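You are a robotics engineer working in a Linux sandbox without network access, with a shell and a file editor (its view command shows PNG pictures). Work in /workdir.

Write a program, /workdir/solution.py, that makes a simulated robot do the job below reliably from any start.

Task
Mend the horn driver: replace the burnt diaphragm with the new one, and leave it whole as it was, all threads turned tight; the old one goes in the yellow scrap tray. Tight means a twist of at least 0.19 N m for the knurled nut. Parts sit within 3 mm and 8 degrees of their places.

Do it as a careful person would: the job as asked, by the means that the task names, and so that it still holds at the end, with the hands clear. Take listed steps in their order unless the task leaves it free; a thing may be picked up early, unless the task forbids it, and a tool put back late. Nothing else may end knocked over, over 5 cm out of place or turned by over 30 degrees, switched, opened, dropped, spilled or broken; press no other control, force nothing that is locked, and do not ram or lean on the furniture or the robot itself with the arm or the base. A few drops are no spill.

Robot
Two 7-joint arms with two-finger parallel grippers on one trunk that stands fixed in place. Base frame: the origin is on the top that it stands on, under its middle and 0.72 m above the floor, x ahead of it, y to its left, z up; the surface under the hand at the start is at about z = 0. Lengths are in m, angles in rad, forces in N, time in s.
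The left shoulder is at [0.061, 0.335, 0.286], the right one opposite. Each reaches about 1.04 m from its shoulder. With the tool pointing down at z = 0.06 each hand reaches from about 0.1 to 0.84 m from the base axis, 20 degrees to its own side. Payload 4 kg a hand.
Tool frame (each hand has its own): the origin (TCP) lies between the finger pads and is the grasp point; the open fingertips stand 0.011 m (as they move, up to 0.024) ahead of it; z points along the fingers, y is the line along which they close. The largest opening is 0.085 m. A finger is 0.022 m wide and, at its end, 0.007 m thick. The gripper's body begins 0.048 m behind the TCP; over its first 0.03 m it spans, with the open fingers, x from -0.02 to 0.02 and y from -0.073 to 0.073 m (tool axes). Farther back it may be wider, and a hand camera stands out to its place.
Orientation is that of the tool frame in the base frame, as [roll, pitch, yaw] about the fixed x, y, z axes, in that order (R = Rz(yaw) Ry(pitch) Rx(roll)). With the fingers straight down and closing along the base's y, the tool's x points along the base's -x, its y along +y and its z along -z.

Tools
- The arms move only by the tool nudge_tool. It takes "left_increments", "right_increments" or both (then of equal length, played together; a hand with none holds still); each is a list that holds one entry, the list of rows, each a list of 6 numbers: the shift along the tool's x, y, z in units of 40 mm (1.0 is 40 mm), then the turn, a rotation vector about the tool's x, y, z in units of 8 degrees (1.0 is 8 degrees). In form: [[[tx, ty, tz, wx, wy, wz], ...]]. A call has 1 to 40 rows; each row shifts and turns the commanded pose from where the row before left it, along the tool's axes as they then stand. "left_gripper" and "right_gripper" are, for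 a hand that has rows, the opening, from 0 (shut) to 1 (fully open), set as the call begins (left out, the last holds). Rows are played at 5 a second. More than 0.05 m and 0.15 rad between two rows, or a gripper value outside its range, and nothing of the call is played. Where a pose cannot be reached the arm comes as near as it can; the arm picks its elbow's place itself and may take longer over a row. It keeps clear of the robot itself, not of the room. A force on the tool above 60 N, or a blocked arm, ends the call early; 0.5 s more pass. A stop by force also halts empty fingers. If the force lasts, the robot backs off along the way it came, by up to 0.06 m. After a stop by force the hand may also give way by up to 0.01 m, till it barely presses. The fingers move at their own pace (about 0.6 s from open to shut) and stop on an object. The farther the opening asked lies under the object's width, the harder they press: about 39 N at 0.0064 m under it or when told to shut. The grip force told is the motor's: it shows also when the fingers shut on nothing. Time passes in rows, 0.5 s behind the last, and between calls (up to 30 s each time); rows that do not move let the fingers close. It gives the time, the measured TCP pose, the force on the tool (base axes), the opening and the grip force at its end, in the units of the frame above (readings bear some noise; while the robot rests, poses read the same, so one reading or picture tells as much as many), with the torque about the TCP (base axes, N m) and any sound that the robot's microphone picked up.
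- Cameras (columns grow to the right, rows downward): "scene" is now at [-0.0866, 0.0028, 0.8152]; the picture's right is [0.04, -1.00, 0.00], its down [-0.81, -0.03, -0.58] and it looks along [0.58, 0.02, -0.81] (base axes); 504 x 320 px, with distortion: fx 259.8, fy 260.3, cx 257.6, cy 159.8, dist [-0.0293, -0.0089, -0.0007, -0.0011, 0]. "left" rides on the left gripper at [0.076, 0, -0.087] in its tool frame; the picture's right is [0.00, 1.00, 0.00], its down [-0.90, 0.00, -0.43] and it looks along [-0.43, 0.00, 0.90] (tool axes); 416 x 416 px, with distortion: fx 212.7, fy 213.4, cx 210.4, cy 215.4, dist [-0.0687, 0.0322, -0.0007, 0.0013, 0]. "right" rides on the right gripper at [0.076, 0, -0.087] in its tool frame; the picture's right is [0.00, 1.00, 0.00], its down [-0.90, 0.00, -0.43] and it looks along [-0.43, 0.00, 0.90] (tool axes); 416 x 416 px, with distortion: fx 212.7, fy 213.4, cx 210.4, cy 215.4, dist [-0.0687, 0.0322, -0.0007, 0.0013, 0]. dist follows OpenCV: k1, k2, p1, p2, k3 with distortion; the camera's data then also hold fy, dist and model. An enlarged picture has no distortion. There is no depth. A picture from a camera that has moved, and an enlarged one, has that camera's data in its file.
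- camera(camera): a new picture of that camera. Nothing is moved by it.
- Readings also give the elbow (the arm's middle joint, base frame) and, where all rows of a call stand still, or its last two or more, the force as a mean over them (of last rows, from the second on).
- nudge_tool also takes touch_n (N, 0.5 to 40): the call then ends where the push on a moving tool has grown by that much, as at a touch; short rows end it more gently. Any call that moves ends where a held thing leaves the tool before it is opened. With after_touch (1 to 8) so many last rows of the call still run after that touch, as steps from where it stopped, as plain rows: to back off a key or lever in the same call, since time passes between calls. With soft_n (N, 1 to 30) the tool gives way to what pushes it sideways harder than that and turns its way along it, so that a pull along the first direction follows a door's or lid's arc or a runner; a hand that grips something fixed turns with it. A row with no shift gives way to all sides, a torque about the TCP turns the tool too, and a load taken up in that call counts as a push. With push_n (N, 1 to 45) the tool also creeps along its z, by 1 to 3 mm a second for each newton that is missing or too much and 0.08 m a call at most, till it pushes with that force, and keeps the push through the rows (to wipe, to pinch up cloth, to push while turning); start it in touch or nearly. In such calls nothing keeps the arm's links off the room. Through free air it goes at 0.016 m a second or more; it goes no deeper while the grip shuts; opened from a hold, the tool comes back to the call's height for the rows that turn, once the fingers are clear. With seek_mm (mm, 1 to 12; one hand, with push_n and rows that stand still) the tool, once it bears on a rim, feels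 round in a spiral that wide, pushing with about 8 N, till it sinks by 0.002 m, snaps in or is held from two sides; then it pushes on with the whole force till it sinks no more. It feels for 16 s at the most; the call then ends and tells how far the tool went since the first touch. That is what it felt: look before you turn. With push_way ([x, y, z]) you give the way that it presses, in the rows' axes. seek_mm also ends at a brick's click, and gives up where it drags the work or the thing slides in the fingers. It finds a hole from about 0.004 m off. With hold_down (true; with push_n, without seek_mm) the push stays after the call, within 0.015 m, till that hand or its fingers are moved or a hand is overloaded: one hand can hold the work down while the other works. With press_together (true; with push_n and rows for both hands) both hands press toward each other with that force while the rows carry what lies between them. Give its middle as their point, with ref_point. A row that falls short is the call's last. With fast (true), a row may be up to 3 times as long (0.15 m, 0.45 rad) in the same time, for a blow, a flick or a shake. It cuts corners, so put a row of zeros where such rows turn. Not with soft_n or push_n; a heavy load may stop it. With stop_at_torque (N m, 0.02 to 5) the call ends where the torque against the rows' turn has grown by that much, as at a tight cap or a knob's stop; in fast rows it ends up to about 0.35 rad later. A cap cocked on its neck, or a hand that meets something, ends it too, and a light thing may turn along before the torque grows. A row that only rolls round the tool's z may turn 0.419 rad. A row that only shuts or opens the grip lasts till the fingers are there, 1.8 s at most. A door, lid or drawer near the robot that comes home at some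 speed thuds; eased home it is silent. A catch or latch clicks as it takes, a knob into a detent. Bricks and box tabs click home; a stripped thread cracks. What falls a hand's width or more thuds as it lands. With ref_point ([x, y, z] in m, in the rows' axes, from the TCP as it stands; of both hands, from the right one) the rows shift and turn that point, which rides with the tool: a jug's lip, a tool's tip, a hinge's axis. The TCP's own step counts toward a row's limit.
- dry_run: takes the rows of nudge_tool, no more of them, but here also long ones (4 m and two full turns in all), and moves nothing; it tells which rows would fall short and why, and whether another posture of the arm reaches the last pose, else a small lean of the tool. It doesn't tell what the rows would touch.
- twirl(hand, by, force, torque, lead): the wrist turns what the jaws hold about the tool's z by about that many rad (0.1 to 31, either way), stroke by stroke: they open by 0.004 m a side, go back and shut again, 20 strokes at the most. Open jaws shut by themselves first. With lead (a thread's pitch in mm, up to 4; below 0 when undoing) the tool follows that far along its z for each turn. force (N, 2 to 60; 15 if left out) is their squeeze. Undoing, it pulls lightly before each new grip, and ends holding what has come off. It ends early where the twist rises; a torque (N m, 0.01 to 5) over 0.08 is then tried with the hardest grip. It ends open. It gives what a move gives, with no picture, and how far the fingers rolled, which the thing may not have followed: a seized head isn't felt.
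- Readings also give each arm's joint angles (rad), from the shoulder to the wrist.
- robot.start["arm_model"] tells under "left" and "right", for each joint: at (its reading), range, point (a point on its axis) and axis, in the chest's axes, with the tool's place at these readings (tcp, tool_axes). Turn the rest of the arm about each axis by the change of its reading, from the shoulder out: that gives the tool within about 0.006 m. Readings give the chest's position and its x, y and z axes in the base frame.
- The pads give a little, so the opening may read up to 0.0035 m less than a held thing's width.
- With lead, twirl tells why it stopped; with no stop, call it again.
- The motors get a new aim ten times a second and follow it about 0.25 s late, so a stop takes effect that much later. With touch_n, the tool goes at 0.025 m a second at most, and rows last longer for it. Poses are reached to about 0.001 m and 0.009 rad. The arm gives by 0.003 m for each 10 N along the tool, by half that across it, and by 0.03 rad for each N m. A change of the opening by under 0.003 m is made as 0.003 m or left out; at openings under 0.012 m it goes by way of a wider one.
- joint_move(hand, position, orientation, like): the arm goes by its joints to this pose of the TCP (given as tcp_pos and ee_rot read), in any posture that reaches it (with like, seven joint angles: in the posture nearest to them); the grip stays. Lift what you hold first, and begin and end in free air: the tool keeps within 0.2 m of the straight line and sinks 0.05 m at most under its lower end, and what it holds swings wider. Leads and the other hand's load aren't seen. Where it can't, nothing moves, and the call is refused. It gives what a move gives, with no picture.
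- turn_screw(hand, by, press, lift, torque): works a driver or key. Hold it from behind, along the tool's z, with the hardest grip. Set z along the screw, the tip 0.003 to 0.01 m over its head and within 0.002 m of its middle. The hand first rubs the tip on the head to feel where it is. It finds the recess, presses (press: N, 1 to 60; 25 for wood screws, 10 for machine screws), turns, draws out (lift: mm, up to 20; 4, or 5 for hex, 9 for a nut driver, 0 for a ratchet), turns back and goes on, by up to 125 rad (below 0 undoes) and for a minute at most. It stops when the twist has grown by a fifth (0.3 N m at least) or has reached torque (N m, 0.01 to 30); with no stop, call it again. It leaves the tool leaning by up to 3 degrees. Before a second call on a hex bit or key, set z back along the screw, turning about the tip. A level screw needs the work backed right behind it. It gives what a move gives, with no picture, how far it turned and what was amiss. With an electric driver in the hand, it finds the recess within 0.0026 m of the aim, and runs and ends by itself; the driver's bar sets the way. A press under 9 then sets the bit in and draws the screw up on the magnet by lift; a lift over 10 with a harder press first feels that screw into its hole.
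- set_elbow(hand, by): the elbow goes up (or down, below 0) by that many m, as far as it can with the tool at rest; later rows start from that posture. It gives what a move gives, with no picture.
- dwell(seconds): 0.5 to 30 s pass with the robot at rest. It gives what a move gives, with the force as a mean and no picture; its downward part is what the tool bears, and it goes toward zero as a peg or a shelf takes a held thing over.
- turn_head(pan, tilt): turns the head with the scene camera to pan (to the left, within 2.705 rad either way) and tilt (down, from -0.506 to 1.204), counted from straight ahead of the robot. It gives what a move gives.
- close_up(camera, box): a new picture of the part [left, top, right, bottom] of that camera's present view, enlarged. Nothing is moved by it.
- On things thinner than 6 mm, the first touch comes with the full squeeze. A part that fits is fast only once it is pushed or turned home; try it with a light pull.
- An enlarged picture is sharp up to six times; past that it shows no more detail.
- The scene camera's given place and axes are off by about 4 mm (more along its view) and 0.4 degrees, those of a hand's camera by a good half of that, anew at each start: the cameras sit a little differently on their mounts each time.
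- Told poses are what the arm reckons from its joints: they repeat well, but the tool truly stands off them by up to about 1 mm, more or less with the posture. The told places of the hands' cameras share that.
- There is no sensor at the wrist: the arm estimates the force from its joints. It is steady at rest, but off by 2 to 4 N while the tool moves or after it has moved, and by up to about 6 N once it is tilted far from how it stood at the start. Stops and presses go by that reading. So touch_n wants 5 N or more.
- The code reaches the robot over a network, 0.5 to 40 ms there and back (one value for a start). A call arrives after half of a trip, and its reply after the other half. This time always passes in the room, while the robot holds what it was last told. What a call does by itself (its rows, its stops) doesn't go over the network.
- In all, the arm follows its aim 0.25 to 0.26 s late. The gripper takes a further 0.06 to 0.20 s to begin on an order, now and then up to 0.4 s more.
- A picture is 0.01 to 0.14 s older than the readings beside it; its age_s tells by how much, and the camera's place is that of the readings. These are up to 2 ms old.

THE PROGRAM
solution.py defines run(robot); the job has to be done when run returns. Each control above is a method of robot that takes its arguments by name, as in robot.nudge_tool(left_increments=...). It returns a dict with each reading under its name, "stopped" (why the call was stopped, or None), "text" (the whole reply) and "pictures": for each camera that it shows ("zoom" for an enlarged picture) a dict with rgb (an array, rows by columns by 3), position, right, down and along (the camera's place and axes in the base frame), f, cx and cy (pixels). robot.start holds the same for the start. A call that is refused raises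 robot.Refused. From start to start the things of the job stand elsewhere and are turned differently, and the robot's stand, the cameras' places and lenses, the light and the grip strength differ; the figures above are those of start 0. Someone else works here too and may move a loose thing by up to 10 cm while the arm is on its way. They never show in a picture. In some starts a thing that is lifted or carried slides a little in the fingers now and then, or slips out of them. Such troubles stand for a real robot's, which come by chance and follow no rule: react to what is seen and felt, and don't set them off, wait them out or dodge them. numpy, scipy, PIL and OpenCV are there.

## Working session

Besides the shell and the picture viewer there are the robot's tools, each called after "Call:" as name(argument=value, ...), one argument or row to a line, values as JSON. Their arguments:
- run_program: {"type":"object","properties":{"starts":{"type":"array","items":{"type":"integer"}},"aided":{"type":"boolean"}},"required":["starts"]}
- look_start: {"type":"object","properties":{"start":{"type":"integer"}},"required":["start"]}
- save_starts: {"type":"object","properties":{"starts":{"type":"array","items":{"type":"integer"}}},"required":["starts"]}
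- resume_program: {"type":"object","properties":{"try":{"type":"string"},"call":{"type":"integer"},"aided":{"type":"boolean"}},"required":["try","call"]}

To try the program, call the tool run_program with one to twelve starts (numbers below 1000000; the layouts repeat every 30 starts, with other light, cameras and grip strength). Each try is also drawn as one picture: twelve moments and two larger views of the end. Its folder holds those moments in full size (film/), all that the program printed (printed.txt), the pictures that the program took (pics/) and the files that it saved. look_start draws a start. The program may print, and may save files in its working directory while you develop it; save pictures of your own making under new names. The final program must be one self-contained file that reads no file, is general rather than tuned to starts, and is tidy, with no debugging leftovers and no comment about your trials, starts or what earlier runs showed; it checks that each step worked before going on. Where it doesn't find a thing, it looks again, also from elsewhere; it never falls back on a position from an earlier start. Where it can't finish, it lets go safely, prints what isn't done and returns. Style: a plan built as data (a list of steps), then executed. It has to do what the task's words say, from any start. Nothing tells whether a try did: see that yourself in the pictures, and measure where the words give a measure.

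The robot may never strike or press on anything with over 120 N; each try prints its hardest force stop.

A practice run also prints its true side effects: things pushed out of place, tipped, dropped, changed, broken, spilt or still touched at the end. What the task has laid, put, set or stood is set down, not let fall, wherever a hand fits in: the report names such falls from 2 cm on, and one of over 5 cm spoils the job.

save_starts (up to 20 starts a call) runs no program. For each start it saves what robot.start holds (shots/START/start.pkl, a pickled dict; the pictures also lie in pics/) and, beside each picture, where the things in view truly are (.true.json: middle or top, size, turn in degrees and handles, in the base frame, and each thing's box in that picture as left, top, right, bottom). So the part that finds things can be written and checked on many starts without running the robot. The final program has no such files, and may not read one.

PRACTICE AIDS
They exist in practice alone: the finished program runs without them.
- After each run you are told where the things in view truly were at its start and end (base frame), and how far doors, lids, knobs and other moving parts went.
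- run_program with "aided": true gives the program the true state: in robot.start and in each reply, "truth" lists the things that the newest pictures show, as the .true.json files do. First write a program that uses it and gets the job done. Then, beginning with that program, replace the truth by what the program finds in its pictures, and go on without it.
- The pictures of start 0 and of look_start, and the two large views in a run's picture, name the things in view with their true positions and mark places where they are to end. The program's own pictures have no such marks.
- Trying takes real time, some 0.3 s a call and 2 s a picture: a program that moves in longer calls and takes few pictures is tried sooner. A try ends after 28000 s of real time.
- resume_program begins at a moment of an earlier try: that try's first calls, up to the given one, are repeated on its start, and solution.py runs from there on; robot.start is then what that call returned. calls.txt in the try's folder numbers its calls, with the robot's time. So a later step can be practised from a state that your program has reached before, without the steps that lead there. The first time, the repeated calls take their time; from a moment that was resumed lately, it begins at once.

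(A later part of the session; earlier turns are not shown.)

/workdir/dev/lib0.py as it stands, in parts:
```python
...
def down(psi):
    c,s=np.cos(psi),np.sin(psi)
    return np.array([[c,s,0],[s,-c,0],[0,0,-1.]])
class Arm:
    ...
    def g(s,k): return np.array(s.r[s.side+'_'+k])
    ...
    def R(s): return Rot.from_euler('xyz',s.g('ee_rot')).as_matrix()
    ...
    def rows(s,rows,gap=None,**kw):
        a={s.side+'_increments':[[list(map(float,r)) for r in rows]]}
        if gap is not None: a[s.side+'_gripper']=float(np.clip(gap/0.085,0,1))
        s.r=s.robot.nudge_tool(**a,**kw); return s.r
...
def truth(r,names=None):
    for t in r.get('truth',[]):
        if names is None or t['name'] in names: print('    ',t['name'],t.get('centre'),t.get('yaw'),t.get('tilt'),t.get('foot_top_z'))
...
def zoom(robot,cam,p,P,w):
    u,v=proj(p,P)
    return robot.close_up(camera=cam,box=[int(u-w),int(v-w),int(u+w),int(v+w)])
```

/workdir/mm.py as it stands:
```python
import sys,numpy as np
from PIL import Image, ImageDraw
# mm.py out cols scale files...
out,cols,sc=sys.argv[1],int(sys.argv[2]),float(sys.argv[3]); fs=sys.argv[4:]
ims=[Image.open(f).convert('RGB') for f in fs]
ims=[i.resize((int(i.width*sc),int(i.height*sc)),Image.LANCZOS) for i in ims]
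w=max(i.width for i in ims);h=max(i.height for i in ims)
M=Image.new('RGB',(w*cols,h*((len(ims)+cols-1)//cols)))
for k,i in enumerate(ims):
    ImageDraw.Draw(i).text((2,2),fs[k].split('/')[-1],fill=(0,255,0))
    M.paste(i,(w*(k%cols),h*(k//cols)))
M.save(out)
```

```bash
cd /workdir; head -32 runs/005_start0/printed.txt | cut -c1-200
```

```text
above t 9.4 p [ 0.5581 -0.0696  0.1373] rot [ 3.14  -0.002 -0.005] F [-0.2  1.1  0.8] T [-0.2  0.   0. ] gap 0.0344 0.0 q7 -0.482 None ["right joints allow a turn about the tool's z of: [3.142, -4.189
+ 10.1 [10.2  0.3 48.8] [ 3.14  -0.002 -0.002] [-0.5  1.8  0.5] [-0.33  0.02 -0.11] 0.0344 0.1 None 570.9 []
- 10.8 [ 0.  -0.1 48.4] [ 3.14  -0.004 -0.002] [-0.8 -0.2  0.8] [-0.11 -0.08 -0.06] 0.0344 0.1 None 571.5 []
+ 11.6 [ 9.8 -0.2 48.6] [ 3.14  -0.002 -0.002] [-0.8  1.   0.4] [-0.34 -0.03 -0.09] 0.0344 0.0 None 572.0 []
- 12.3 [ 0.2 -0.1 49.4] [ 3.14  -0.004 -0.002] [-0.3  0.9 -0.2] [-0.27 -0.13 -0.06] 0.0344 0.0 None 572.5 []
+ 13.0 [10.6 -0.2 49.2] [ 3.14  -0.002 -0.002] [-1.4  1.7  0.4] [-0.36 -0.2   0.01] 0.0344 0.1 None 573.1 []
- 13.8 [ 0.  0. 49.] [ 3.14  -0.004 -0.002] [0.7 2.  0.7] [-0.6   0.11  0.04] 0.0344 0.1 None 573.7 []
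+ 14.5 [10.1 -0.3 48.9] [ 3.14  -0.002 -0.002] [-0.8  2.2  1.7] [-0.43 -0.09  0.12] 0.0344 0.1 None 574.2 []
- 15.2 [ 0.8 -0.1 48.5] [ 3.14  -0.004 -0.002] [-0.8  0.6  0.2] [-0.07 -0.01  0.  ] 0.0344 0.1 None 575.0 []
+.3x 16.0 [ 0.9 -0.1 48.3] [ 3.14  -0.004 -0.002] [-0.9  0.8  0.1] [-0.09 -0.02  0.01] 0.0344 0.1 None 575.6 []
+.3x 16.7 [ 0.9 -0.2 48.2] [ 3.14  -0.004 -0.002] [-0.8  0.8  0.2] [-0.09 -0.01  0.  ] 0.0344 0.1 None 576.2 []
+.3x 17.4 [ 0.9 -0.1 48.3] [ 3.14  -0.004 -0.002] [-0.7  0.8  0.2] [-0.1  0.   0. ] 0.0344 0.0 None 576.9 []
+.3x 18.2 [ 1.2 -0.1 48. ] [ 3.14  -0.002 -0.002] [-1.8  1.   1. ] [-0.15 -0.18 -0.08] 0.0344 0.1 None 577.4 []
+.3x 18.9 [ 1.2  0.  48.5] [ 3.14  -0.004 -0.002] [-1.7  0.9  1. ] [-0.13 -0.17 -0.09] 0.0344 0.0 None 578.0 []
+.3y 19.6 [ 1.2  0.  48.4] [ 3.14  -0.004 -0.002] [-1.9  1.1  1. ] [-0.16 -0.2  -0.07] 0.0344 0.0 None 578.5 []
+.3y 20.4 [ 1.2  0.  48.4] [ 3.14  -0.004 -0.002] [-1.7  1.   1.1] [-0.14 -0.17 -0.08] 0.0344 0.0 None 579.2 []
+.3y 21.1 [ 1.3 -1.  48.5] [ 3.14  -0.004 -0.002] [-2.5  1.   0.5] [-0.15 -0.28 -0.1 ] 0.0344 0.1 None 579.8 []
+.3y 21.9 [ 1.2 -1.  48.5] [ 3.14  -0.004 -0.002] [-2.5  1.2  0.4] [-0.15 -0.28 -0.09] 0.0344 0.0 None 580.4 []
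+.3y 22.6 [ 1.2 -1.  48.4] [ 3.14  -0.004 -0.002] [-2.4  0.9  0.5] [-0.12 -0.26 -0.09] 0.0344 0.0 None 580.9 []
dwell 25.1 [ 1.2 -1.  48.5] [ 3.14  -0.004 -0.002] [-2.6  1.1  0.5] [-0.14 -0.29 -0.1 ] 0.0344 0.0 None 582.6 []
down 26.7 [ 0.1 -0.7 14.2] [ 3.138  0.007 -0.551] [-0.5  0.9  1.4] [-0.22  0.09  0.09] 0.0344 0.1 None 584.0 []
down 27.4 [ 0.1  0.6 14.3] [-3.14  -0.002 -0.55 ] [-0.9  0.1  3.9] [-0.05 -0.11  0.05] 0.0344 0.0 None 584.6 []
turn 29.1 [-0.4 -0.2 14.6] [ 3.136 -0.004  0.56 ] [-3.4  0.7  1.7] [-0.45 -0.21  0.03] 0.0259 38.2 None 589.4 []
     knurled nut [0.472, -0.07, 0.083] 0.0 0 [0.076, 0.09]
     knurled nut [0.558, -0.07, 0.083] 63.0 0 [0.076, 0.09]
back 31.0 [ 0.3  0.6 14.2] [ 3.142 -0.002 -0.551] [-0.5  0.1  0.9] [-0.16  0.01  0.17] 0.0317 0.1 None 592.6 []
turn 32.8 [-0.2  0.1 14.6] [ 3.136 -0.005  0.555] [-1.6  1.9 -0.1] [-0.35  0.06  0.11] 0.0259 38.2 None 597.7 []
back 34.5 [-0.1  0.3 14.7] [-3.142  0.    -0.555] [-0.3  0.6 -0.6] [-0.25  0.04 -0.15] 0.0317 0.0 None 600.3 []
turn 36.2 [-0.6 -0.1 14.8] [ 3.136 -0.003  0.552] [-4.3 -2.   0.2] [-0.25 -0.07  0.02] 0.0256 38.5 None 605.2 []
back 38.4 [-0.1  1.1 14.5] [-3.14  -0.004 -0.548] [0.7 0.1 1.3] [-0.1  -0.09  0.08] 0.0323 0.0 None 609.2 []
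turn 40.4 [ 0.5  0.4 14.8] [ 3.138 -0.003  0.557] [0.3 0.6 2.7] [-0.28  0.12 -0.11] 0.0253 37.2 None 615.8 []
     knurled nut [0.472, -0.07, 0.083] 0.0 0 [0.076, 0.09]
```

```bash
cd /workdir; cat > dev/e3.py <<'E'
import time
def run(robot):
    A=Arm(robot,'right')
    C=np.array([0.515,-0.07,0.089])
    N=C+[0.043,0,0]
    def b(tag): print(tag,A.r['clock'],(A.p-N)*1000,A.g('ee_rot'),A.g('ft_force'),A.g('wrist_torque'),A.g('finger_gap'),A.g('finger_force'),A.r['stopped'],round(time.time()%1000,1),[l for l in A.r['text'].split('\n') if not l.startswith(('left','right','chest','head','clock'))])
    A.rows([[0,0,-1.5/40,0,0,0.07/np.radians(8)]]);b('s')
    d=1.24/np.radians(8)
    for i in range(40):
        A.rows([[0]*6]+[[0,0,0,0,0,-d/3]]*3,gap=0.018)
        if i%3==0:
            b('turn')
            A.rows([[0,0,-2.5/40,0,0,0]]);b('pull')
            r=robot.camera(camera='right')
            t=[t for t in r['truth'] if t['name']=='knurled nut' and t['centre'][0]>0.53][0];print(i,t['foot_top_z'],t['yaw'],t['tilt'])
            if A.g('ft_force')[2]>-1.5 and i>0:
                A.rows([[0,0,-2.5/40,0,0,0]]);b('pull2')
                if A.g('ft_force')[2]>-3: break
                A.rows([[0,0,2.5/40,0,0,0]])
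            A.rows([[0,0,(2.5-0.55)/40,0,0,0]])
        A.rows([[0]*6]+[[0,0,0,0,0,d/3]]*3,gap=0.031)
    truth(robot.camera(camera='right'),['knurled nut','driver magnet'])
E
cat dev/lib0.py dev/e3.py > solution.py; tail -3 runs/005_start0/calls.txt
```

```text
50 69.4 s nudge_tool
51 71.1 s nudge_tool
52 71.1 s camera
```

Call:
resume_program(
  try="005_start0",
  call=51,
  aided=true,
)

```text
start 0: the program ran to its end; ended at 166 s after 69 calls; force stops 0; side effects: hd nut is still touched; picture: runs/006_start0/film.png
truly, at the start (base frame, m): diaphragm middle [0.374, -0.027, 0.019], turned -13.0 degrees; fibre spacer middle [0.515, -0.07, 0.064], turned 0.0 degrees; driver cover middle [0.515, -0.07, 0.081], turned 0.0 degrees; knurled nut middle [0.472, -0.07, 0.083], turned 0.0 degrees; knurled nut middle [0.558, -0.07, 0.083], turned 0.0 degrees; burnt diaphragm middle [0.515, -0.07, 0.059], turned 0.0 degrees; yellow scrap tray top [0.64, 0.038, 0.016], turned 0.0 degrees; driver leaflet middle [0.521, 0.269, 0.133], turned -7.0 degrees; driver magnet middle [0.515, -0.07, 0.051], turned 0.0 degrees; driver job board middle [0.515, -0.04, 0.006], turned 0.0 degrees; scrap tray middle [0.64, 0.038, 0.024], turned 0.0 degrees; teal t-shirt middle [0.138, 0.162, 0.026], its own corners (two of the hem, then the upper outer ends) [[0.19, 0.268, 0.002], [0.095, 0.174, 0.002], [0.126, 0.171, 0.006], [0.227, 0.206, 0.001]], the middle of its top edge [0.123, 0.096, 0.004], 22% lying open
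truly, at the end (base frame, m): diaphragm middle [0.374, -0.027, 0.019], turned -13.0 degrees; fibre spacer middle [0.515, -0.07, 0.064], turned 0.0 degrees; driver cover middle [0.515, -0.07, 0.081], turned 0.0 degrees; knurled nut middle [0.472, -0.07, 0.083], turned 0.0 degrees; knurled nut middle [0.558, -0.071, 0.094], turned 160.0 degrees; burnt diaphragm middle [0.515, -0.07, 0.059], turned 0.0 degrees; yellow scrap tray top [0.64, 0.038, 0.016], turned 0.0 degrees; driver magnet middle [0.515, -0.07, 0.051], turned 0.0 degrees; driver job board middle [0.515, -0.04, 0.006], turned 0.0 degrees; scrap tray middle [0.64, 0.038, 0.024], turned 0.0 degrees; driver leaflet middle [0.521, 0.269, 0.133], turned -7.0 degrees; yellow duster middle [0.911, 0.101, 0.017], its own corners [[1.005, 0.102, 0.001], [0.9, 0.087, 0.001], [0.815, 0.167, 0.001], [0.992, 0.166, 0.001]], 30% lying open
s 71.8 [ 0.3  1.1 15.1] [ 3.141 -0.003 -0.616] [1.  1.3 0.3] [-0.24  0.21  0.15] 0.0323 0.0 None 858.3 []
turn 73.6 [ 0.6  0.2 16.2] [ 3.136 -0.002  0.626] [-2.2  0.8  3.6] [-0.55 -0.02  0.15] 0.0253 38.1 None 864.3 []
pull 74.3 [ 0.5  0.2 16.2] [ 3.136 -0.002  0.626] [ 0.2  1.6 -2.8] [-0.36  0.03  0.15] 0.0253 38.4 None 866.7 []
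0 [0.078, 0.092] 110.0 0
turn 86.7 [ 0.2  0.2 16.5] [ 3.14  -0.004  0.628] [-0.8  1.9  0. ] [-0.47  0.2  -0.11] 0.0253 38.4 None 899.5 []
pull 87.4 [ 0.2  0.2 16.6] [ 3.138 -0.003  0.625] [ 1.   2.2 -4.2] [-0.33  0.22 -0.13] 0.0253 38.0 None 902.0 []
3 [0.079, 0.093] -37.0 0
turn 99.9 [ 0.1  0.1 17.1] [ 3.136 -0.006  0.63 ] [-1.2 -0.4  1.3] [-0.25  0.08  0.07] 0.0256 37.2 None 931.8 []
pull 100.7 [ 0.1  0.1 17.1] [ 3.136 -0.005  0.625] [ 1.   0.6 -3.6] [-0.2   0.08  0.07] 0.0256 37.5 None 934.2 []
6 [0.079, 0.093] 174.0 0
turn 112.7 [ 0.  -0.1 18.1] [ 3.136 -0.002  0.625] [-2.6  1.8  0.2] [-0.54 -0.13  0.17] 0.0256 38.5 None 960.8 []
pull 113.4 [ 0.3 -0.1 18. ] [ 3.136 -0.003  0.62 ] [-0.7  2.6 -4.8] [-0.53 -0.16  0.18] 0.0256 37.8 None 963.0 []
9 [0.08, 0.094] 27.0 0
turn 125.4 [ 0.2  0.  17.1] [ 3.135 -0.005  0.623] [-1.6  0.9  1.7] [-0.32 -0.35 -0.01] 0.0259 37.4 None 992.7 []
pull 126.1 [ 0.2  0.  17.1] [ 3.135 -0.005  0.62 ] [ 0.1  2.3 -4.3] [-0.32 -0.4  -0.02] 0.0259 38.0 None 995.1 []
12 [0.081, 0.095] -119.0 0
turn 139.4 [ 0.4 -0.1 18.1] [ 3.135 -0.002  0.628] [-0.1  1.9  1.4] [-0.41 -0.2   0.18] 0.0259 37.4 None 25.7 []
pull 140.1 [ 0.4 -0.1 18.1] [ 3.136 -0.003  0.627] [ 0.8  2.6 -2.3] [-0.53 -0.16  0.16] 0.0259 37.5 None 28.1 []
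15 [0.081, 0.095] 94.0 0
turn 151.8 [ 0.  -0.2 18.5] [ 3.136 -0.005  0.628] [-1.6  2.3  1.6] [-0.47 -0.11  0.09] 0.0259 37.1 None 55.0 []
pull 152.5 [ 0.  -0.2 18.5] [ 3.138 -0.005  0.625] [-0.3  3.  -3. ] [-0.47 -0.16  0.09] 0.0259 38.1 None 57.3 []
18 [0.082, 0.096] -53.0 0
turn 164.2 [ 0.4 -0.2 18.8] [ 3.14  -0.005  0.629] [-0.5  2.5  1.8] [-0.3   0.08 -0.05] 0.0259 37.9 None 85.3 []
pull 164.9 [ 0.7 -0.5 20.7] [ 3.14  -0.005  0.623] [-1.   1.7  0.5] [-0.26 -0.08 -0.14] 0.0259 38.3 None 87.6 []
21 [0.084, 0.098] 160.0 0
pull2 165.7 [ 0.1 -0.6 23.9] [ 3.138 -0.005  0.623] [ 0.7  1.5 -0.7] [-0.22  0.09 -0.2 ] 0.0259 37.6 None 90.3 []
     knurled nut [0.472, -0.07, 0.083] 0.0 0 [0.076, 0.09]
     knurled nut [0.558, -0.071, 0.094] 160.0 0 [0.087, 0.101]
     driver magnet [0.515, -0.07, 0.051] 0.0 0 [0.012, 0.089]
```

```bash
cd /workdir; cat > dev/lib1.py <<'E'
import time
class Arm2(Arm):
    def __init__(s,robot,side):
        super().__init__(robot,side); s.sync()
    def sync(s): s.cp=s.p; s.cR=s.R
    @property
    def cpsi(s): return np.arctan2(s.cR[1,0],s.cR[0,0])
    def mv(s,p=None,R=None,gap=None,step=0.035,turn=0.13,wait=False,dpsi=None,hold=0,**kw):
        p0,R0=s.cp,s.cR
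        p=p0 if p is None else np.array(p,float); R=R0 if R is None else R
        w0=np.array([0,0,dpsi or 0.]); w1=Rot.from_matrix(R@(Rot.from_rotvec(w0).as_matrix()@R0).T).as_rotvec()
        n=int(max(1,np.ceil(np.linalg.norm(p-p0)/step),np.ceil((np.linalg.norm(w0)+np.linalg.norm(w1))/turn)))
        rows=[np.zeros(6)] if wait else [];pa,Ra=p0,R0
        for i in range(1,n+1):
            t=i/n;pb=p0+(p-p0)*t;Rb=Rot.from_rotvec(w1*t).as_matrix()@Rot.from_rotvec(w0*t).as_matrix()@R0
            rows.append(np.r_[Ra.T@(pb-pa)/0.04,Rot.from_matrix(Ra.T@Rb).as_rotvec()/np.radians(8)]);pa,Ra=pb,Rb
        rows=[np.where(abs(r)<1e-9,0,r) for r in rows]+[np.zeros(6)]*hold
        s.rows(rows,gap,**kw); s.cp,s.cR=p,R
        if s.r['stopped']: s.sync()
    def b(s,tag): print(tag,s.r['clock'],s.p*1000,'err',(s.p-s.cp)*1000,s.g('ee_rot'),s.g('ft_force'),s.g('wrist_torque'),s.g('finger_gap'),s.g('finger_force'),s.r['stopped'],[l for l in s.r['text'].split('\n') if not l.startswith(('left','right','chest','head','clock'))])
def shoot(robot,P,half,names=None,full=True):
    r=robot.camera(camera='right');p=r['pictures']['right']
    if names: truth(r,names)
    for Q,h in zip(P,half):
        w=h*p['f']/((np.array(Q)-p['position'])@p['along'])
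        try: zoom(robot,'right',p,Q,max(w,35))
        except robot.Refused as e: print('refused',e)
E
cat > dev/e4.py <<'E'
def run(robot):
    A=Arm2(robot,'right')
    V=lambda x,y,z:np.array([x,y,z])
    def put_nut(x,y,below):
        A.mv([A.cp[0],A.cp[1],0.135]);A.b('up')
        A.mv([x,y,0.135],down(0));A.b('over')
        shoot(robot,[A.cp-[0,0,0.012]],[0.02],['knurled nut'])
        A.mv([x,y,0.012+below+0.006]);A.b('low')
        A.mv([x,y,0.012+below-0.004],step=0.001,touch_n=5);A.b('touch')
        A.mv(gap=0.04);A.b('open')
        A.mv([x,y,0.08]);A.b('up')
        A.mv([x-0.03,y,0.08],gap=0.085);A.b('up')
        shoot(robot,[[x,y,0.026]],[0.025],['knurled nut'])
        A.mv([x,y,0.135],gap=0.032)
    put_nut(0.515,0.05,0.026)
    N=V(0.472,-0.07,0.105)
    A.mv(N+[0,0,0.03],down(-0.64));A.b('above')
    A.mv(N,step=0.015);A.b('down')
    for i in range(31):
        A.mv(None,down(0.64),gap=0.018,wait=True,turn=0.44,fast=True)
        if i%6==0: A.b('turn')
        if i<30: A.mv(N+[0,0,i*0.0001],down(-0.64),gap=0.031,wait=True,turn=0.44,fast=True)
        if i%6==0: A.b('back')
    A.mv(A.cp+[0,0,0.004]);A.b('pull')
    put_nut(0.46,0.05,0.026)
    for name,zb,(x,y,z) in [('driver cover',0.068,(0.655,-0.12,0.012)),('fibre spacer',0.060,(0.375,-0.125,0.012)),('burnt diaphragm',0.052,(0.64,0.038,0.016))]:
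        C=V(0.515,-0.07,zb+0.008)
        A.mv([0.485,-0.07,0.15],down(0),gap=0.085)
        shoot(robot,[C,V(0.472,-0.07,0.085),V(0.558,-0.07,0.085)],[0.07,0.02,0.02],[name])
        A.mv([0.515,-0.07,0.125],gap=0.064)
        A.mv([0.515,-0.07,zb+0.002+0.0203],step=0.015);A.b('at')
        A.mv(gap=0.044);A.b('grip')
        shoot(robot,[C],[0.06],[name])
        A.mv([0.515,-0.07,0.094+0.0223],step=0.005);A.b('lift')
        H=A.cp-[0,0,0.0143]
        shoot(robot,[H,H+[0.043,0,0],H-[0.043,0,0]],[0.06,0.015,0.015],['driver cover','fibre spacer','burnt diaphragm'])
        A.mv([x,y,0.125]);A.b('over')
        H=A.cp-[0,0,0.0143]
        shoot(robot,[H],[0.06],[name])
        A.mv([x,y,z+0.0223+0.006]);A.b('low')
        A.mv([x,y,z+0.0223-0.004],step=0.001,touch_n=5);A.b('touch')
        A.mv(gap=0.060);A.b('open')
        A.mv([x,y,0.10]);A.b('up')
        A.mv([x-0.03,y,0.10],gap=0.085)
        shoot(robot,[[x,y,z+0.008]],[0.075],[name])
        A.mv([x-0.03,y,0.14])
    C=V(0.515,-0.07,0.052)
    for psi in (0,np.pi/2):
        A.mv(V(0.515,-0.07,0.15)-0.03*down(psi)[:,0],down(psi),gap=0.085)
        shoot(robot,[C,V(0.472,-0.07,0.085),V(0.558,-0.07,0.085)],[0.07,0.02,0.02])
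    A.mv([0.55,-0.25,0.14],down(0))
    for g in (0.064,0.052,0.026):
        A.mv([0.55,-0.25,0.032],gap=g);A.b('pre')
        A.mv([0.55,-0.25,0.010],step=0.001,touch_n=5);A.b('tip touch')
        A.mv(hold=1);A.b('after')
    A.mv([0.55,-0.25,0.14],gap=0.085);A.b('end')
E
cat dev/lib0.py dev/lib1.py dev/e4.py > solution.py; tail -3 runs/006_start0/calls.txt
```

```text
118 164.9 s camera
119 165.7 s nudge_tool
120 165.7 s camera
```

Call:
resume_program(
  try="006_start0",
  call=119,
  aided=true,
)

```text
start 0: the program ran to its end; ended at 393 s after 187 calls; force stops 0; side effects: none; picture: runs/007_start0/film.png
truly, at the start (base frame, m): diaphragm middle [0.374, -0.027, 0.019], turned -13.0 degrees; fibre spacer middle [0.515, -0.07, 0.064], turned 0.0 degrees; driver cover middle [0.515, -0.07, 0.081], turned 0.0 degrees; knurled nut middle [0.472, -0.07, 0.083], turned 0.0 degrees; knurled nut middle [0.558, -0.07, 0.083], turned 0.0 degrees; burnt diaphragm middle [0.515, -0.07, 0.059], turned 0.0 degrees; yellow scrap tray top [0.64, 0.038, 0.016], turned 0.0 degrees; driver leaflet middle [0.521, 0.269, 0.133], turned -7.0 degrees; driver magnet middle [0.515, -0.07, 0.051], turned 0.0 degrees; driver job board middle [0.515, -0.04, 0.006], turned 0.0 degrees; scrap tray middle [0.64, 0.038, 0.024], turned 0.0 degrees; teal t-shirt middle [0.138, 0.162, 0.026], its own corners (two of the hem, then the upper outer ends) [[0.19, 0.268, 0.002], [0.095, 0.174, 0.002], [0.126, 0.171, 0.006], [0.227, 0.206, 0.001]], the middle of its top edge [0.123, 0.096, 0.004], 22% lying open
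truly, at the end (base frame, m): diaphragm middle [0.374, -0.027, 0.019], turned -13.0 degrees; fibre spacer middle [0.376, -0.124, 0.016], turned 0.0 degrees; driver cover middle [0.657, -0.121, 0.026], turned 0.0 degrees; knurled nut middle [0.461, 0.05, 0.019], turned 76.0 degrees; knurled nut middle [0.515, 0.05, 0.019], turned 125.0 degrees; burnt diaphragm middle [0.641, 0.037, 0.023], turned 0.0 degrees; yellow scrap tray top [0.64, 0.037, 0.016], turned 0.0 degrees; driver magnet middle [0.515, -0.07, 0.051], turned 0.0 degrees; driver job board middle [0.515, -0.04, 0.006], turned 0.0 degrees; scrap tray middle [0.64, 0.037, 0.024], turned 0.0 degrees; driver leaflet middle [0.521, 0.269, 0.133], turned -7.0 degrees
-0.09 -0.22 -0.01] 0.0605 0.1 None []
up 363.2 [638.9  37.   99.3] err [-1.1 -1.  -0.7] [-3.142 -0.002 -0.002] [ 0.3 -0.1  0.7] [-0.12  0.06  0.04] 0.0605 0.1 None []
     burnt diaphragm [0.641, 0.037, 0.023] 0.0 0 [0.016, 0.031]
pre 376.4 [ 550.4 -250.3   29.9] err [ 0.4 -0.3 -2.1] [-3.136  0.     0.002] [0.1 2.8 0.1] [-0.67  0.03  0.06] 0.0643 0.0 None []
tip touch 380.0 [ 550.4 -250.9   17.9] err [0. 0. 0.] [-3.136 -0.002  0.002] [ 0.3 -0.8  1. ] [0.11 0.12 0.13] 0.0643 0.3 stopped in row 15 (right hand): the force on the tool changed by as much as was asked; the commanded pose now lies on the row's line, as far along as the tool got ["stopped in row 15 (right hand): the force on the tool changed by as much as was asked; the commanded pose now lies on the row's line, as far along as the tool got"]
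after 380.9 [ 550.4 -250.9   17.9] err [0. 0. 0.] [-3.136 -0.002  0.002] [ 0.5 -0.9  0.8] [0.13 0.15 0.14] 0.0643 0.0 None []
pre 382.1 [ 549.5 -249.8   32.4] err [-0.5  0.2  0.4] [-3.136 -0.002  0.002] [-0.2  2.7  1.2] [-0.53 -0.05  0.06] 0.0525 0.1 None []
tip touch 385.5 [ 549.9 -249.9   20.5] err [0. 0. 0.] [-3.138 -0.002  0.002] [0.4 0.1 2.7] [-0.27  0.08  0.17] 0.0525 0.1 stopped in row 14 (right hand): the force on the tool changed by as much as was asked; the commanded pose now lies on the row's line, as far along as the tool got ["stopped in row 14 (right hand): the force on the tool changed by as much as was asked; the commanded pose now lies on the row's line, as far along as the tool got"]
after 386.4 [ 549.9 -249.9   20.5] err [0. 0. 0.] [-3.136 -0.002  0.002] [0.5 0.3 2.6] [-0.29  0.1   0.17] 0.0525 0.1 None []
pre 387.7 [ 549.6 -249.7   32.3] err [-0.4  0.3  0.3] [-3.136 -0.002  0.002] [0.  1.4 1.2] [-0.59 -0.04  0.13] 0.0264 0.0 None []
tip touch 390.2 [ 549.5 -249.9   24. ] err [0. 0. 0.] [-3.138 -0.002  0.002] [-0.4  0.3  3.4] [-0.38  0.05  0.03] 0.0264 0.1 stopped in row 10 (right hand): the force on the tool changed by as much as was asked; the commanded pose now lies on the row's line, as far along as the tool got ["stopped in row 10 (right hand): the force on the tool changed by as much as was asked; the commanded pose now lies on the row's line, as far along as the tool got"]
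after 391.2 [ 549.6 -249.9   24. ] err [0.1 0.  0. ] [-3.136 -0.002  0.002] [-0.3  0.3  3.1] [-0.38  0.04  0.02] 0.0264 0.2 None []
end 392.5 [ 549.9 -249.6  140.2] err [-0.1  0.4  0.2] [-3.138  0.002  0.003] [-0.1  0.7  1.2] [-0.36 -0.07 -0.2 ] 0.0848 0.1 None []
```

```bash
cd /workdir; cut -c1-260 runs/007_start0/printed.txt | sed 's/  */ /g'
```

```text
up 166.5 [558.1 -70.1 135.2] err [-0.1 0.6 0.2] [ 3.138 -0.005 0.623] [-0.5 1.4 -0.3] [-0.34 -0.19 -0.08] 0.0259 37.4 None []
over 168.8 [515. 50.7 136.2] err [0. 0.7 1.2] [3.141 0. 0.003] [0.6 1.2 0. ] [-0.17 0.12 0.02] 0.0259 37.7 None []
 knurled nut [0.472, -0.07, 0.083] 0.0 0 [0.076, 0.09]
 knurled nut [0.515, 0.05, 0.117] 125.0 0 [0.11, 0.124]
low 170.1 [515.5 50.5 45.1] err [0.5 0.5 1.1] [3.141 0. 0.003] [-0.7 0.4 1.2] [-0.26 -0.08 -0.08] 0.0259 37.6 None []
touch 172.8 [514.8 50.8 37.9] err [0. 0. 0.] [3.141 0. 0.003] [-0.9 0.8 3.2] [-0.13 0.02 0.06] 0.0259 37.9 stopped in row 10 (right hand): the force on the tool changed by as much as was asked; the commanded pose now lies on the row's line, as far alo
open 173.7 [514.7 50.8 37.8] err [-0.1 0. -0.1] [3.141 0. 0.003] [-0.6 1.1 2.7] [-0.14 -0.01 0.07] 0.0403 0.1 None []
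up 175.4 [515.2 50.1 79.1] err [ 0.2 0.1 -0.9] [3.141 0.002 0.003] [-0.9 1.2 1. ] [-0.28 -0.13 0.07] 0.0403 0.1 None []
up 176.6 [484.9 50.5 79.1] err [-0.1 0.5 -0.9] [-3.142 0.003 0.003] [0.8 0.3 1.8] [-0.2 0.19 -0.02] 0.0851 0.0 None []
 knurled nut [0.472, -0.07, 0.083] 0.0 0 [0.076, 0.09]
 knurled nut [0.515, 0.05, 0.019] 125.0 0 [0.012, 0.026]
above 179.7 [472.5 -70.1 134.5] err [ 0.5 -0.1 -0.5] [-3.137 0.005 -0.644] [0.1 1.2 1.1] [-0.28 0.2 -0.04] 0.032 0.1 None []
down 180.8 [472.2 -70.3 104.3] err [ 0.2 -0.3 -0.7] [ 3.141 0.005 -0.642] [0. 3.3 0.6] [-0.49 0. 0.18] 0.032 0.1 None []
turn 182.7 [472.1 -70.4 104.3] err [ 0.1 -0.4 -0.7] [3.142 0.002 0.642] [-2.4 1.8 1.3] [-0.5 -0.24 -0.15] 0.0256 38.5 None []
back 185.2 [471.6 -70.7 105.3] err [-0.4 -0.7 0.3] [-3.136 0. -0.639] [-0.6 1.8 1.1] [-0.53 -0.05 0.03] 0.0307 0.0 None []
turn 206.3 [472.3 -70. 104.7] err [ 0.3 0. -0.8] [3.14 0. 0.634] [-1. 2.1 0.7] [-0.58 -0.23 0.07] 0.0259 37.6 None []
back 208.2 [471.9 -69.3 104.8] err [-0.1 0.7 -0.8] [-3.14 0.007 -0.642] [-2.1 1.3 2.7] [-0.27 -0.34 -0.09] 0.0307 0.1 None []
turn 228.8 [472. -70.5 105.1] err [ 0. -0.5 -1. ] [3.14 0.002 0.636] [-2.1 1.5 0.5] [-0.41 -0.17 0.1 ] 0.0253 38.0 None []
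back 230.6 [472.2 -70.4 104.9] err [ 0.2 -0.4 -1.3] [ 3.138 0.005 -0.649] [-1.2 1.9 1. ] [-0.3 -0.21 -0.1 ] 0.0312 0.0 None []
turn 253.2 [471.4 -71.2 104.4] err [-0.6 -1.2 -2.3] [3.14 0.002 0.647] [-5.6 -0.2 1.6] [-0.47 -0.26 -0.01] 0.0256 38.6 None []
back 255.5 [472.2 -69.2 104.4] err [ 0.2 0.8 -2.4] [-3.138 0.009 -0.646] [-0.4 1.2 0.8] [-0.23 0.12 0. ] 0.0317 0.1 None []
turn 277.1 [471.5 -70.9 105.2] err [-0.5 -0.9 -2.1] [3.138 0.002 0.644] [-4.1 -0.8 1.7] [-0.65 -0.02 -0.09] 0.0256 38.0 None []
back 279.5 [471.9 -69.4 104.9] err [-0.1 0.6 -2.5] [-3.14 0.005 -0.644] [-1.9 -0.2 1.1] [-0.01 -0.33 0. ] 0.0317 0.0 None []
turn 300.8 [472.1 -70.2 105.6] err [ 0.1 -0.2 -2.3] [-3.141 0.002 0.64 ] [-1.8 0.4 1.8] [-0.3 -0.09 0.03] 0.0253 38.2 None []
back 300.8 [472.1 -70.2 105.6] err [ 0.1 -0.2 -2.3] [-3.141 0.002 0.64 ] [-1.8 0.4 1.8] [-0.3 -0.09 0.03] 0.0253 38.2 None []
pull 301.5 [472.2 -70.2 108.2] err [ 0.2 -0.2 -3.7] [-3.141 0.002 0.639] [-1.3 0.6 -0.5] [-0.3 0. -0.07] 0.0253 37.7 None []
up 302.3 [471.5 -69.7 131.5] err [-0.5 0.3 -3.5] [-3.141 0.002 0.639] [-0.6 -0.1 -0.2] [-0.25 -0.17 0.04] 0.0253 37.7 None []
over 303.8 [460.2 50.2 131.6] err [ 0.2 0.2 -3.4] [3.141 0.003 0. ] [-0.3 0.9 -0.2] [-0.2 0.01 0.1 ] 0.0253 38.4 None []
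 knurled nut [0.461, 0.05, 0.115] 76.0 0 [0.108, 0.122]
 knurled nut [0.515, 0.05, 0.019] 125.0 0 [0.012, 0.026]
low 305.0 [459.9 50.7 40.6] err [-0.1 0.7 -3.4] [-3.14 0.004 0.003] [-1. -0.1 1.8] [-0.07 -0.22 0.11] 0.0253 37.4 None []
touch 307.4 [460.4 50.3 36.2] err [0. 0. 0.] [-3.14 0.004 0.002] [-2.5 0.5 1.9] [-0.13 -0.26 0.2 ] 0.0253 38.6 stopped in row 9 (right hand): the force on the tool changed by as much as was asked; the commanded pose now lies on the row's line, as far a
open 308.3 [460.3 50.3 36. ] err [-0.1 0. -0.2] [-3.14 0.004 0.002] [-2.5 0.9 1.3] [-0.17 -0.27 0.18] 0.04 0.0 None []
up 309.4 [459.6 50.3 80. ] err [-0.4 0.3 0. ] [-3.14 0.004 0.002] [0.5 0.1 2.8] [-0.17 0.17 -0.19] 0.04 0.0 None []
up 310.7 [429.7 50.2 79.7] err [-0.3 0.2 -0.3] [-3.14 0.005 -0.001] [-1. 1.3 0.3] [-0.34 0.1 0.02] 0.0851 0.0 None []
 knurled nut [0.461, 0.05, 0.019] 76.0 0 [0.012, 0.026]
 knurled nut [0.515, 0.05, 0.019] 125.0 0 [0.012, 0.026]
 driver cover [0.516, -0.07, 0.082] 0.0 0 [0.068, 0.095]
at 315.7 [513.5 -69.8 89.6] err [-1.5 0.2 -0.7] [ 3.14 -0.002 -0.002] [-0.6 -0.9 1.8] [-0.08 -0.04 -0.04] 0.0643 0.0 None []
grip 317.4 [513.8 -70.3 90.7] err [-1.2 -0.3 0.4] [-3.141 -0.002 -0.002] [-0.2 -0.8 1. ] [-0.02 0.04 -0.08] 0.0515 38.0 None []
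 driver cover [0.516, -0.071, 0.082] 0.0 0 [0.068, 0.095]
lift 319.2 [514.5 -70.3 116. ] err [-0.5 -0.3 -0.3] [-3.141 -0.002 -0.002] [-0.6 1.4 -2.1] [-0.21 -0.01 -0.07] 0.0515 37.6 None []
 fibre spacer [0.516, -0.07, 0.064] 0.0 0 [0.06, 0.068]
 driver cover [0.517, -0.071, 0.107] 0.0 0 [0.093, 0.12]
 burnt diaphragm [0.515, -0.07, 0.059] 0.0 0 [0.052, 0.067]
over 321.0 [ 653.8 -120.9 124.7] err [-1.2 -0.9 -0.3] [ 3.14 -0.002 -0.002] [-1. -1.4 1.3] [ 0.09 -0.16 -0.03] 0.0515 38.3 None []
 driver cover [0.656, -0.121, 0.115] 0.0 0 [0.102, 0.129]
low 322.2 [ 654.1 -120.5 39.9] err [-0.9 -0.5 -0.4] [ 3.14 -0.002 -0.002] [ 0.3 2.2 -0.1] [-0.41 -0.03 0.13] 0.0515 38.1 None []
touch 324.6 [ 654.3 -120.7 34.7] err [0. 0. 0.] [ 3.14 -0.002 -0.002] [-1.5 1.8 2.5] [-0.36 -0.18 0.16] 0.0515 38.2 stopped in row 9 (right hand): the force on the tool changed by as much as was asked; the commanded pose now lies on the row's line, as fa
open 325.5 [ 654.3 -120.7 34.6] err [ 0. 0. -0.1] [ 3.14 -0.002 -0.002] [-0.4 2.1 1.5] [-0.37 -0.1 0.17] 0.0608 0.1 None []
up 326.6 [ 654.6 -120.2 100.7] err [-0.4 -0.2 0.7] [-3.141 -0.003 -0.002] [-1. -0.3 -0.5] [ 0.07 -0.13 -0.02] 0.0608 0.1 None []
 driver cover [0.657, -0.121, 0.026] 0.0 0 [0.012, 0.039]
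 fibre spacer [0.516, -0.07, 0.064] 0.0 0 [0.06, 0.068]
at 332.7 [514.1 -69.5 82.3] err [-0.9 0.5 0. ] [ 3.14 -0.002 -0.002] [0. 0.7 2.7] [-0.19 0.08 0.15] 0.0643 0.1 None []
grip 334.4 [514.1 -69.5 82.6] err [-0.9 0.5 0.3] [ 3.14 -0.002 -0.002] [-0.2 0.5 2.8] [-0.16 0.03 0.14] 0.052 38.2 None []
 fibre spacer [0.516, -0.07, 0.064] 0.0 0 [0.06, 0.068]
lift 336.4 [514.8 -69.6 116.7] err [-0.2 0.4 0.4] [ 3.141 -0.004 -0.002] [-0.7 1.1 1.6] [-0.3 0. -0.18] 0.052 38.2 None []
 fibre spacer [0.517, -0.07, 0.098] 0.0 0 [0.094, 0.102]
 driver cover [0.657, -0.121, 0.026] 0.0 0 [0.012, 0.039]
 burnt diaphragm [0.515, -0.07, 0.059] 0.0 0 [0.052, 0.067]
over 338.3 [ 374. -124.4 125.5] err [-1. 0.6 0.5] [-3.14 0. -0.002] [-0.3 1.4 0. ] [-0.13 -0.02 -0.11] 0.052 38.0 None []
 fibre spacer [0.376, -0.125, 0.107] 0.0 0 [0.103, 0.111]
low 339.5 [ 374.1 -123.8 40.7] err [-0.9 1.2 0.4] [-3.14 0. -0.002] [-1.1 2.1 1.6] [-0.5 -0.15 -0.08] 0.052 38.6 None []
touch 341.9 [ 374.5 -124. 34.8] err [0. 0. 0.] [-3.14 0. -0.002] [-0.2 0.7 2.2] [-0.28 0.06 -0.01] 0.052 38.3 stopped in row 10 (right hand): the force on the tool changed by as much as was asked; the commanded pose now lies on the row's line, as fa
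open 342.9 [ 374.5 -124. 34.7] err [ 0. 0. -0.1] [-3.14 0. -0.002] [-0.3 0.7 1.6] [-0.28 0.05 0.01] 0.0608 0.0 None []
up 344.0 [ 374.9 -125. 100. ] err [-0.1 0. 0. ] [-3.14 -0.002 -0.002] [-0.2 0.9 0.5] [-0.35 -0.08 0.02] 0.0608 0.0 None []
 fibre spacer [0.376, -0.124, 0.016] 0.0 0 [0.012, 0.02]
 burnt diaphragm [0.515, -0.07, 0.059] 0.0 0 [0.052, 0.067]
at 349.7 [515.1 -69.9 73.4] err [ 0.1 0.1 -0.9] [-3.142 0. -0.002] [1.5 1.2 0.8] [-0.35 0.13 0.02] 0.0643 0.1 None []
grip 351.5 [515.1 -70.4 74.4] err [ 0.1 -0.4 0.1] [-3.142 0. -0.002] [0.9 1.6 0.3] [-0.32 0.03 0.02] 0.0515 38.0 None []
 burnt diaphragm [0.515, -0.071, 0.059] 0.0 0 [0.052, 0.067]
lift 353.9 [515.3 -69.9 117.2] err [0.3 0.1 0.9] [-3.142 -0.002 -0.002] [ 1.2 -0.3 0. ] [0.06 0.36 0.02] 0.0515 38.0 None []
 fibre spacer [0.376, -0.124, 0.016] 0.0 0 [0.012, 0.02]
 driver cover [0.657, -0.121, 0.026] 0.0 0 [0.012, 0.039]
 burnt diaphragm [0.515, -0.07, 0.102] 0.0 0 [0.095, 0.109]
over 355.8 [640.3 37.4 123.9] err [ 0.3 -0.6 -1.1] [ 3.14 0. -0.002] [-1.9 -0.7 0.9] [ 0.08 -0.27 -0.06] 0.0515 38.2 None []
 burnt diaphragm [0.64, 0.037, 0.109] 0.0 0 [0.102, 0.116]
low 357.8 [640.6 38.3 45.3] err [0.6 0.3 1. ] [-3.142 0. -0.002] [-0.9 -1.7 0.4] [ 0.15 -0.17 0.01] 0.0515 37.8 None []
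touch 360.5 [640.9 38.1 38.6] err [0. 0. 0.] [ 3.14 0. -0.002] [-0.2 -0.1 2.3] [-0.05 -0.06 -0.02] 0.0515 38.1 stopped in row 11 (right hand): the force on the tool changed by as much as was asked; the commanded pose now lies on the row's line, as far 
open 362.2 [640.3 37.4 37.9] err [-0.6 -0.7 -0.7] [ 3.14 -0.002 -0.002] [-0.9 0.1 1.6] [-0.09 -0.22 -0.01] 0.0605 0.1 None []
up 363.2 [638.9 37. 99.3] err [-1.1 -1. -0.7] [-3.142 -0.002 -0.002] [ 0.3 -0.1 0.7] [-0.12 0.06 0.04] 0.0605 0.1 None []
 burnt diaphragm [0.641, 0.037, 0.023] 0.0 0 [0.016, 0.031]
pre 376.4 [ 550.4 -250.3 29.9] err [ 0.4 -0.3 -2.1] [-3.136 0. 0.002] [0.1 2.8 0.1] [-0.67 0.03 0.06] 0.0643 0.0 None []
tip touch 380.0 [ 550.4 -250.9 17.9] err [0. 0. 0.] [-3.136 -0.002 0.002] [ 0.3 -0.8 1. ] [0.11 0.12 0.13] 0.0643 0.3 stopped in row 15 (right hand): the force on the tool changed by as much as was asked; the commanded pose now lies on the row's line, as f
after 380.9 [ 550.4 -250.9 17.9] err [0. 0. 0.] [-3.136 -0.002 0.002] [ 0.5 -0.9 0.8] [0.13 0.15 0.14] 0.0643 0.0 None []
pre 382.1 [ 549.5 -249.8 32.4] err [-0.5 0.2 0.4] [-3.136 -0.002 0.002] [-0.2 2.7 1.2] [-0.53 -0.05 0.06] 0.0525 0.1 None []
tip touch 385.5 [ 549.9 -249.9 20.5] err [0. 0. 0.] [-3.138 -0.002 0.002] [0.4 0.1 2.7] [-0.27 0.08 0.17] 0.0525 0.1 stopped in row 14 (right hand): the force on the tool changed by as much as was asked; the commanded pose now lies on the row's line, as f
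after 386.4 [ 549.9 -249.9 20.5] err [0. 0. 0.] [-3.136 -0.002 0.002] [0.5 0.3 2.6] [-0.29 0.1 0.17] 0.0525 0.1 None []
pre 387.7 [ 549.6 -249.7 32.3] err [-0.4 0.3 0.3] [-3.136 -0.002 0.002] [0. 1.4 1.2] [-0.59 -0.04 0.13] 0.0264 0.0 None []
tip touch 390.2 [ 549.5 -249.9 24. ] err [0. 0. 0.] [-3.138 -0.002 0.002] [-0.4 0.3 3.4] [-0.38 0.05 0.03] 0.0264 0.1 stopped in row 10 (right hand): the force on the tool changed by as much as was asked; the commanded pose now lies on the row's line, a
after 391.2 [ 549.6 -249.9 24. ] err [0.1 0. 0. ] [-3.136 -0.002 0.002] [-0.3 0.3 3.1] [-0.38 0.04 0.02] 0.0264 0.2 None []
end 392.5 [ 549.9 -249.6 140.2] err [-0.1 0.4 0.2] [-3.138 0.002 0.003] [-0.1 0.7 1.2] [-0.36 -0.07 -0.2 ] 0.0848 0.1 None []
```

```bash
cd /workdir; ls runs/007_start0/pics/*.png | xargs -n1 basename | tr '\n' ' '; F=($(ls runs/007_start0/pics/*zoom.png)); python3 mm.py pics/a.png 5 0.8 ${F[@]:0:20}; python3 mm.py pics/b.png 5 0.8 ${F[@]:20:20}
```

```text
151_right.png 152_zoom.png 159_right.png 160_zoom.png 237_right.png 238_zoom.png 245_right.png 246_zoom.png 249_right.png 250_zoom.png 251_zoom.png 252_zoom.png 256_right.png 257_zoom.png 259_right.png 260_zoom.png 261_zoom.png 262_zoom.png 264_right.png 265_zoom.png 272_right.png 273_zoom.png 276_right.png 277_zoom.png 278_zoom.png 279_zoom.png 283_right.png 284_zoom.png 286_right.png 287_zoom.png 288_zoom.png 289_zoom.png 292_right.png 293_zoom.png 299_right.png 300_zoom.png 303_right.png 304_zoom.png 305_zoom.png 306_zoom.png 310_right.png 311_zoom.png 313_right.png 314_zoom.png 315_zoom.png 316_zoom.png 318_right.png 319_zoom.png 326_right.png 327_zoom.png 330_right.png 331_zoom.png 332_zoom.png 333_zoom.png 335_right.png 336_zoom.png 337_zoom.png 338_zoom.png 
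```

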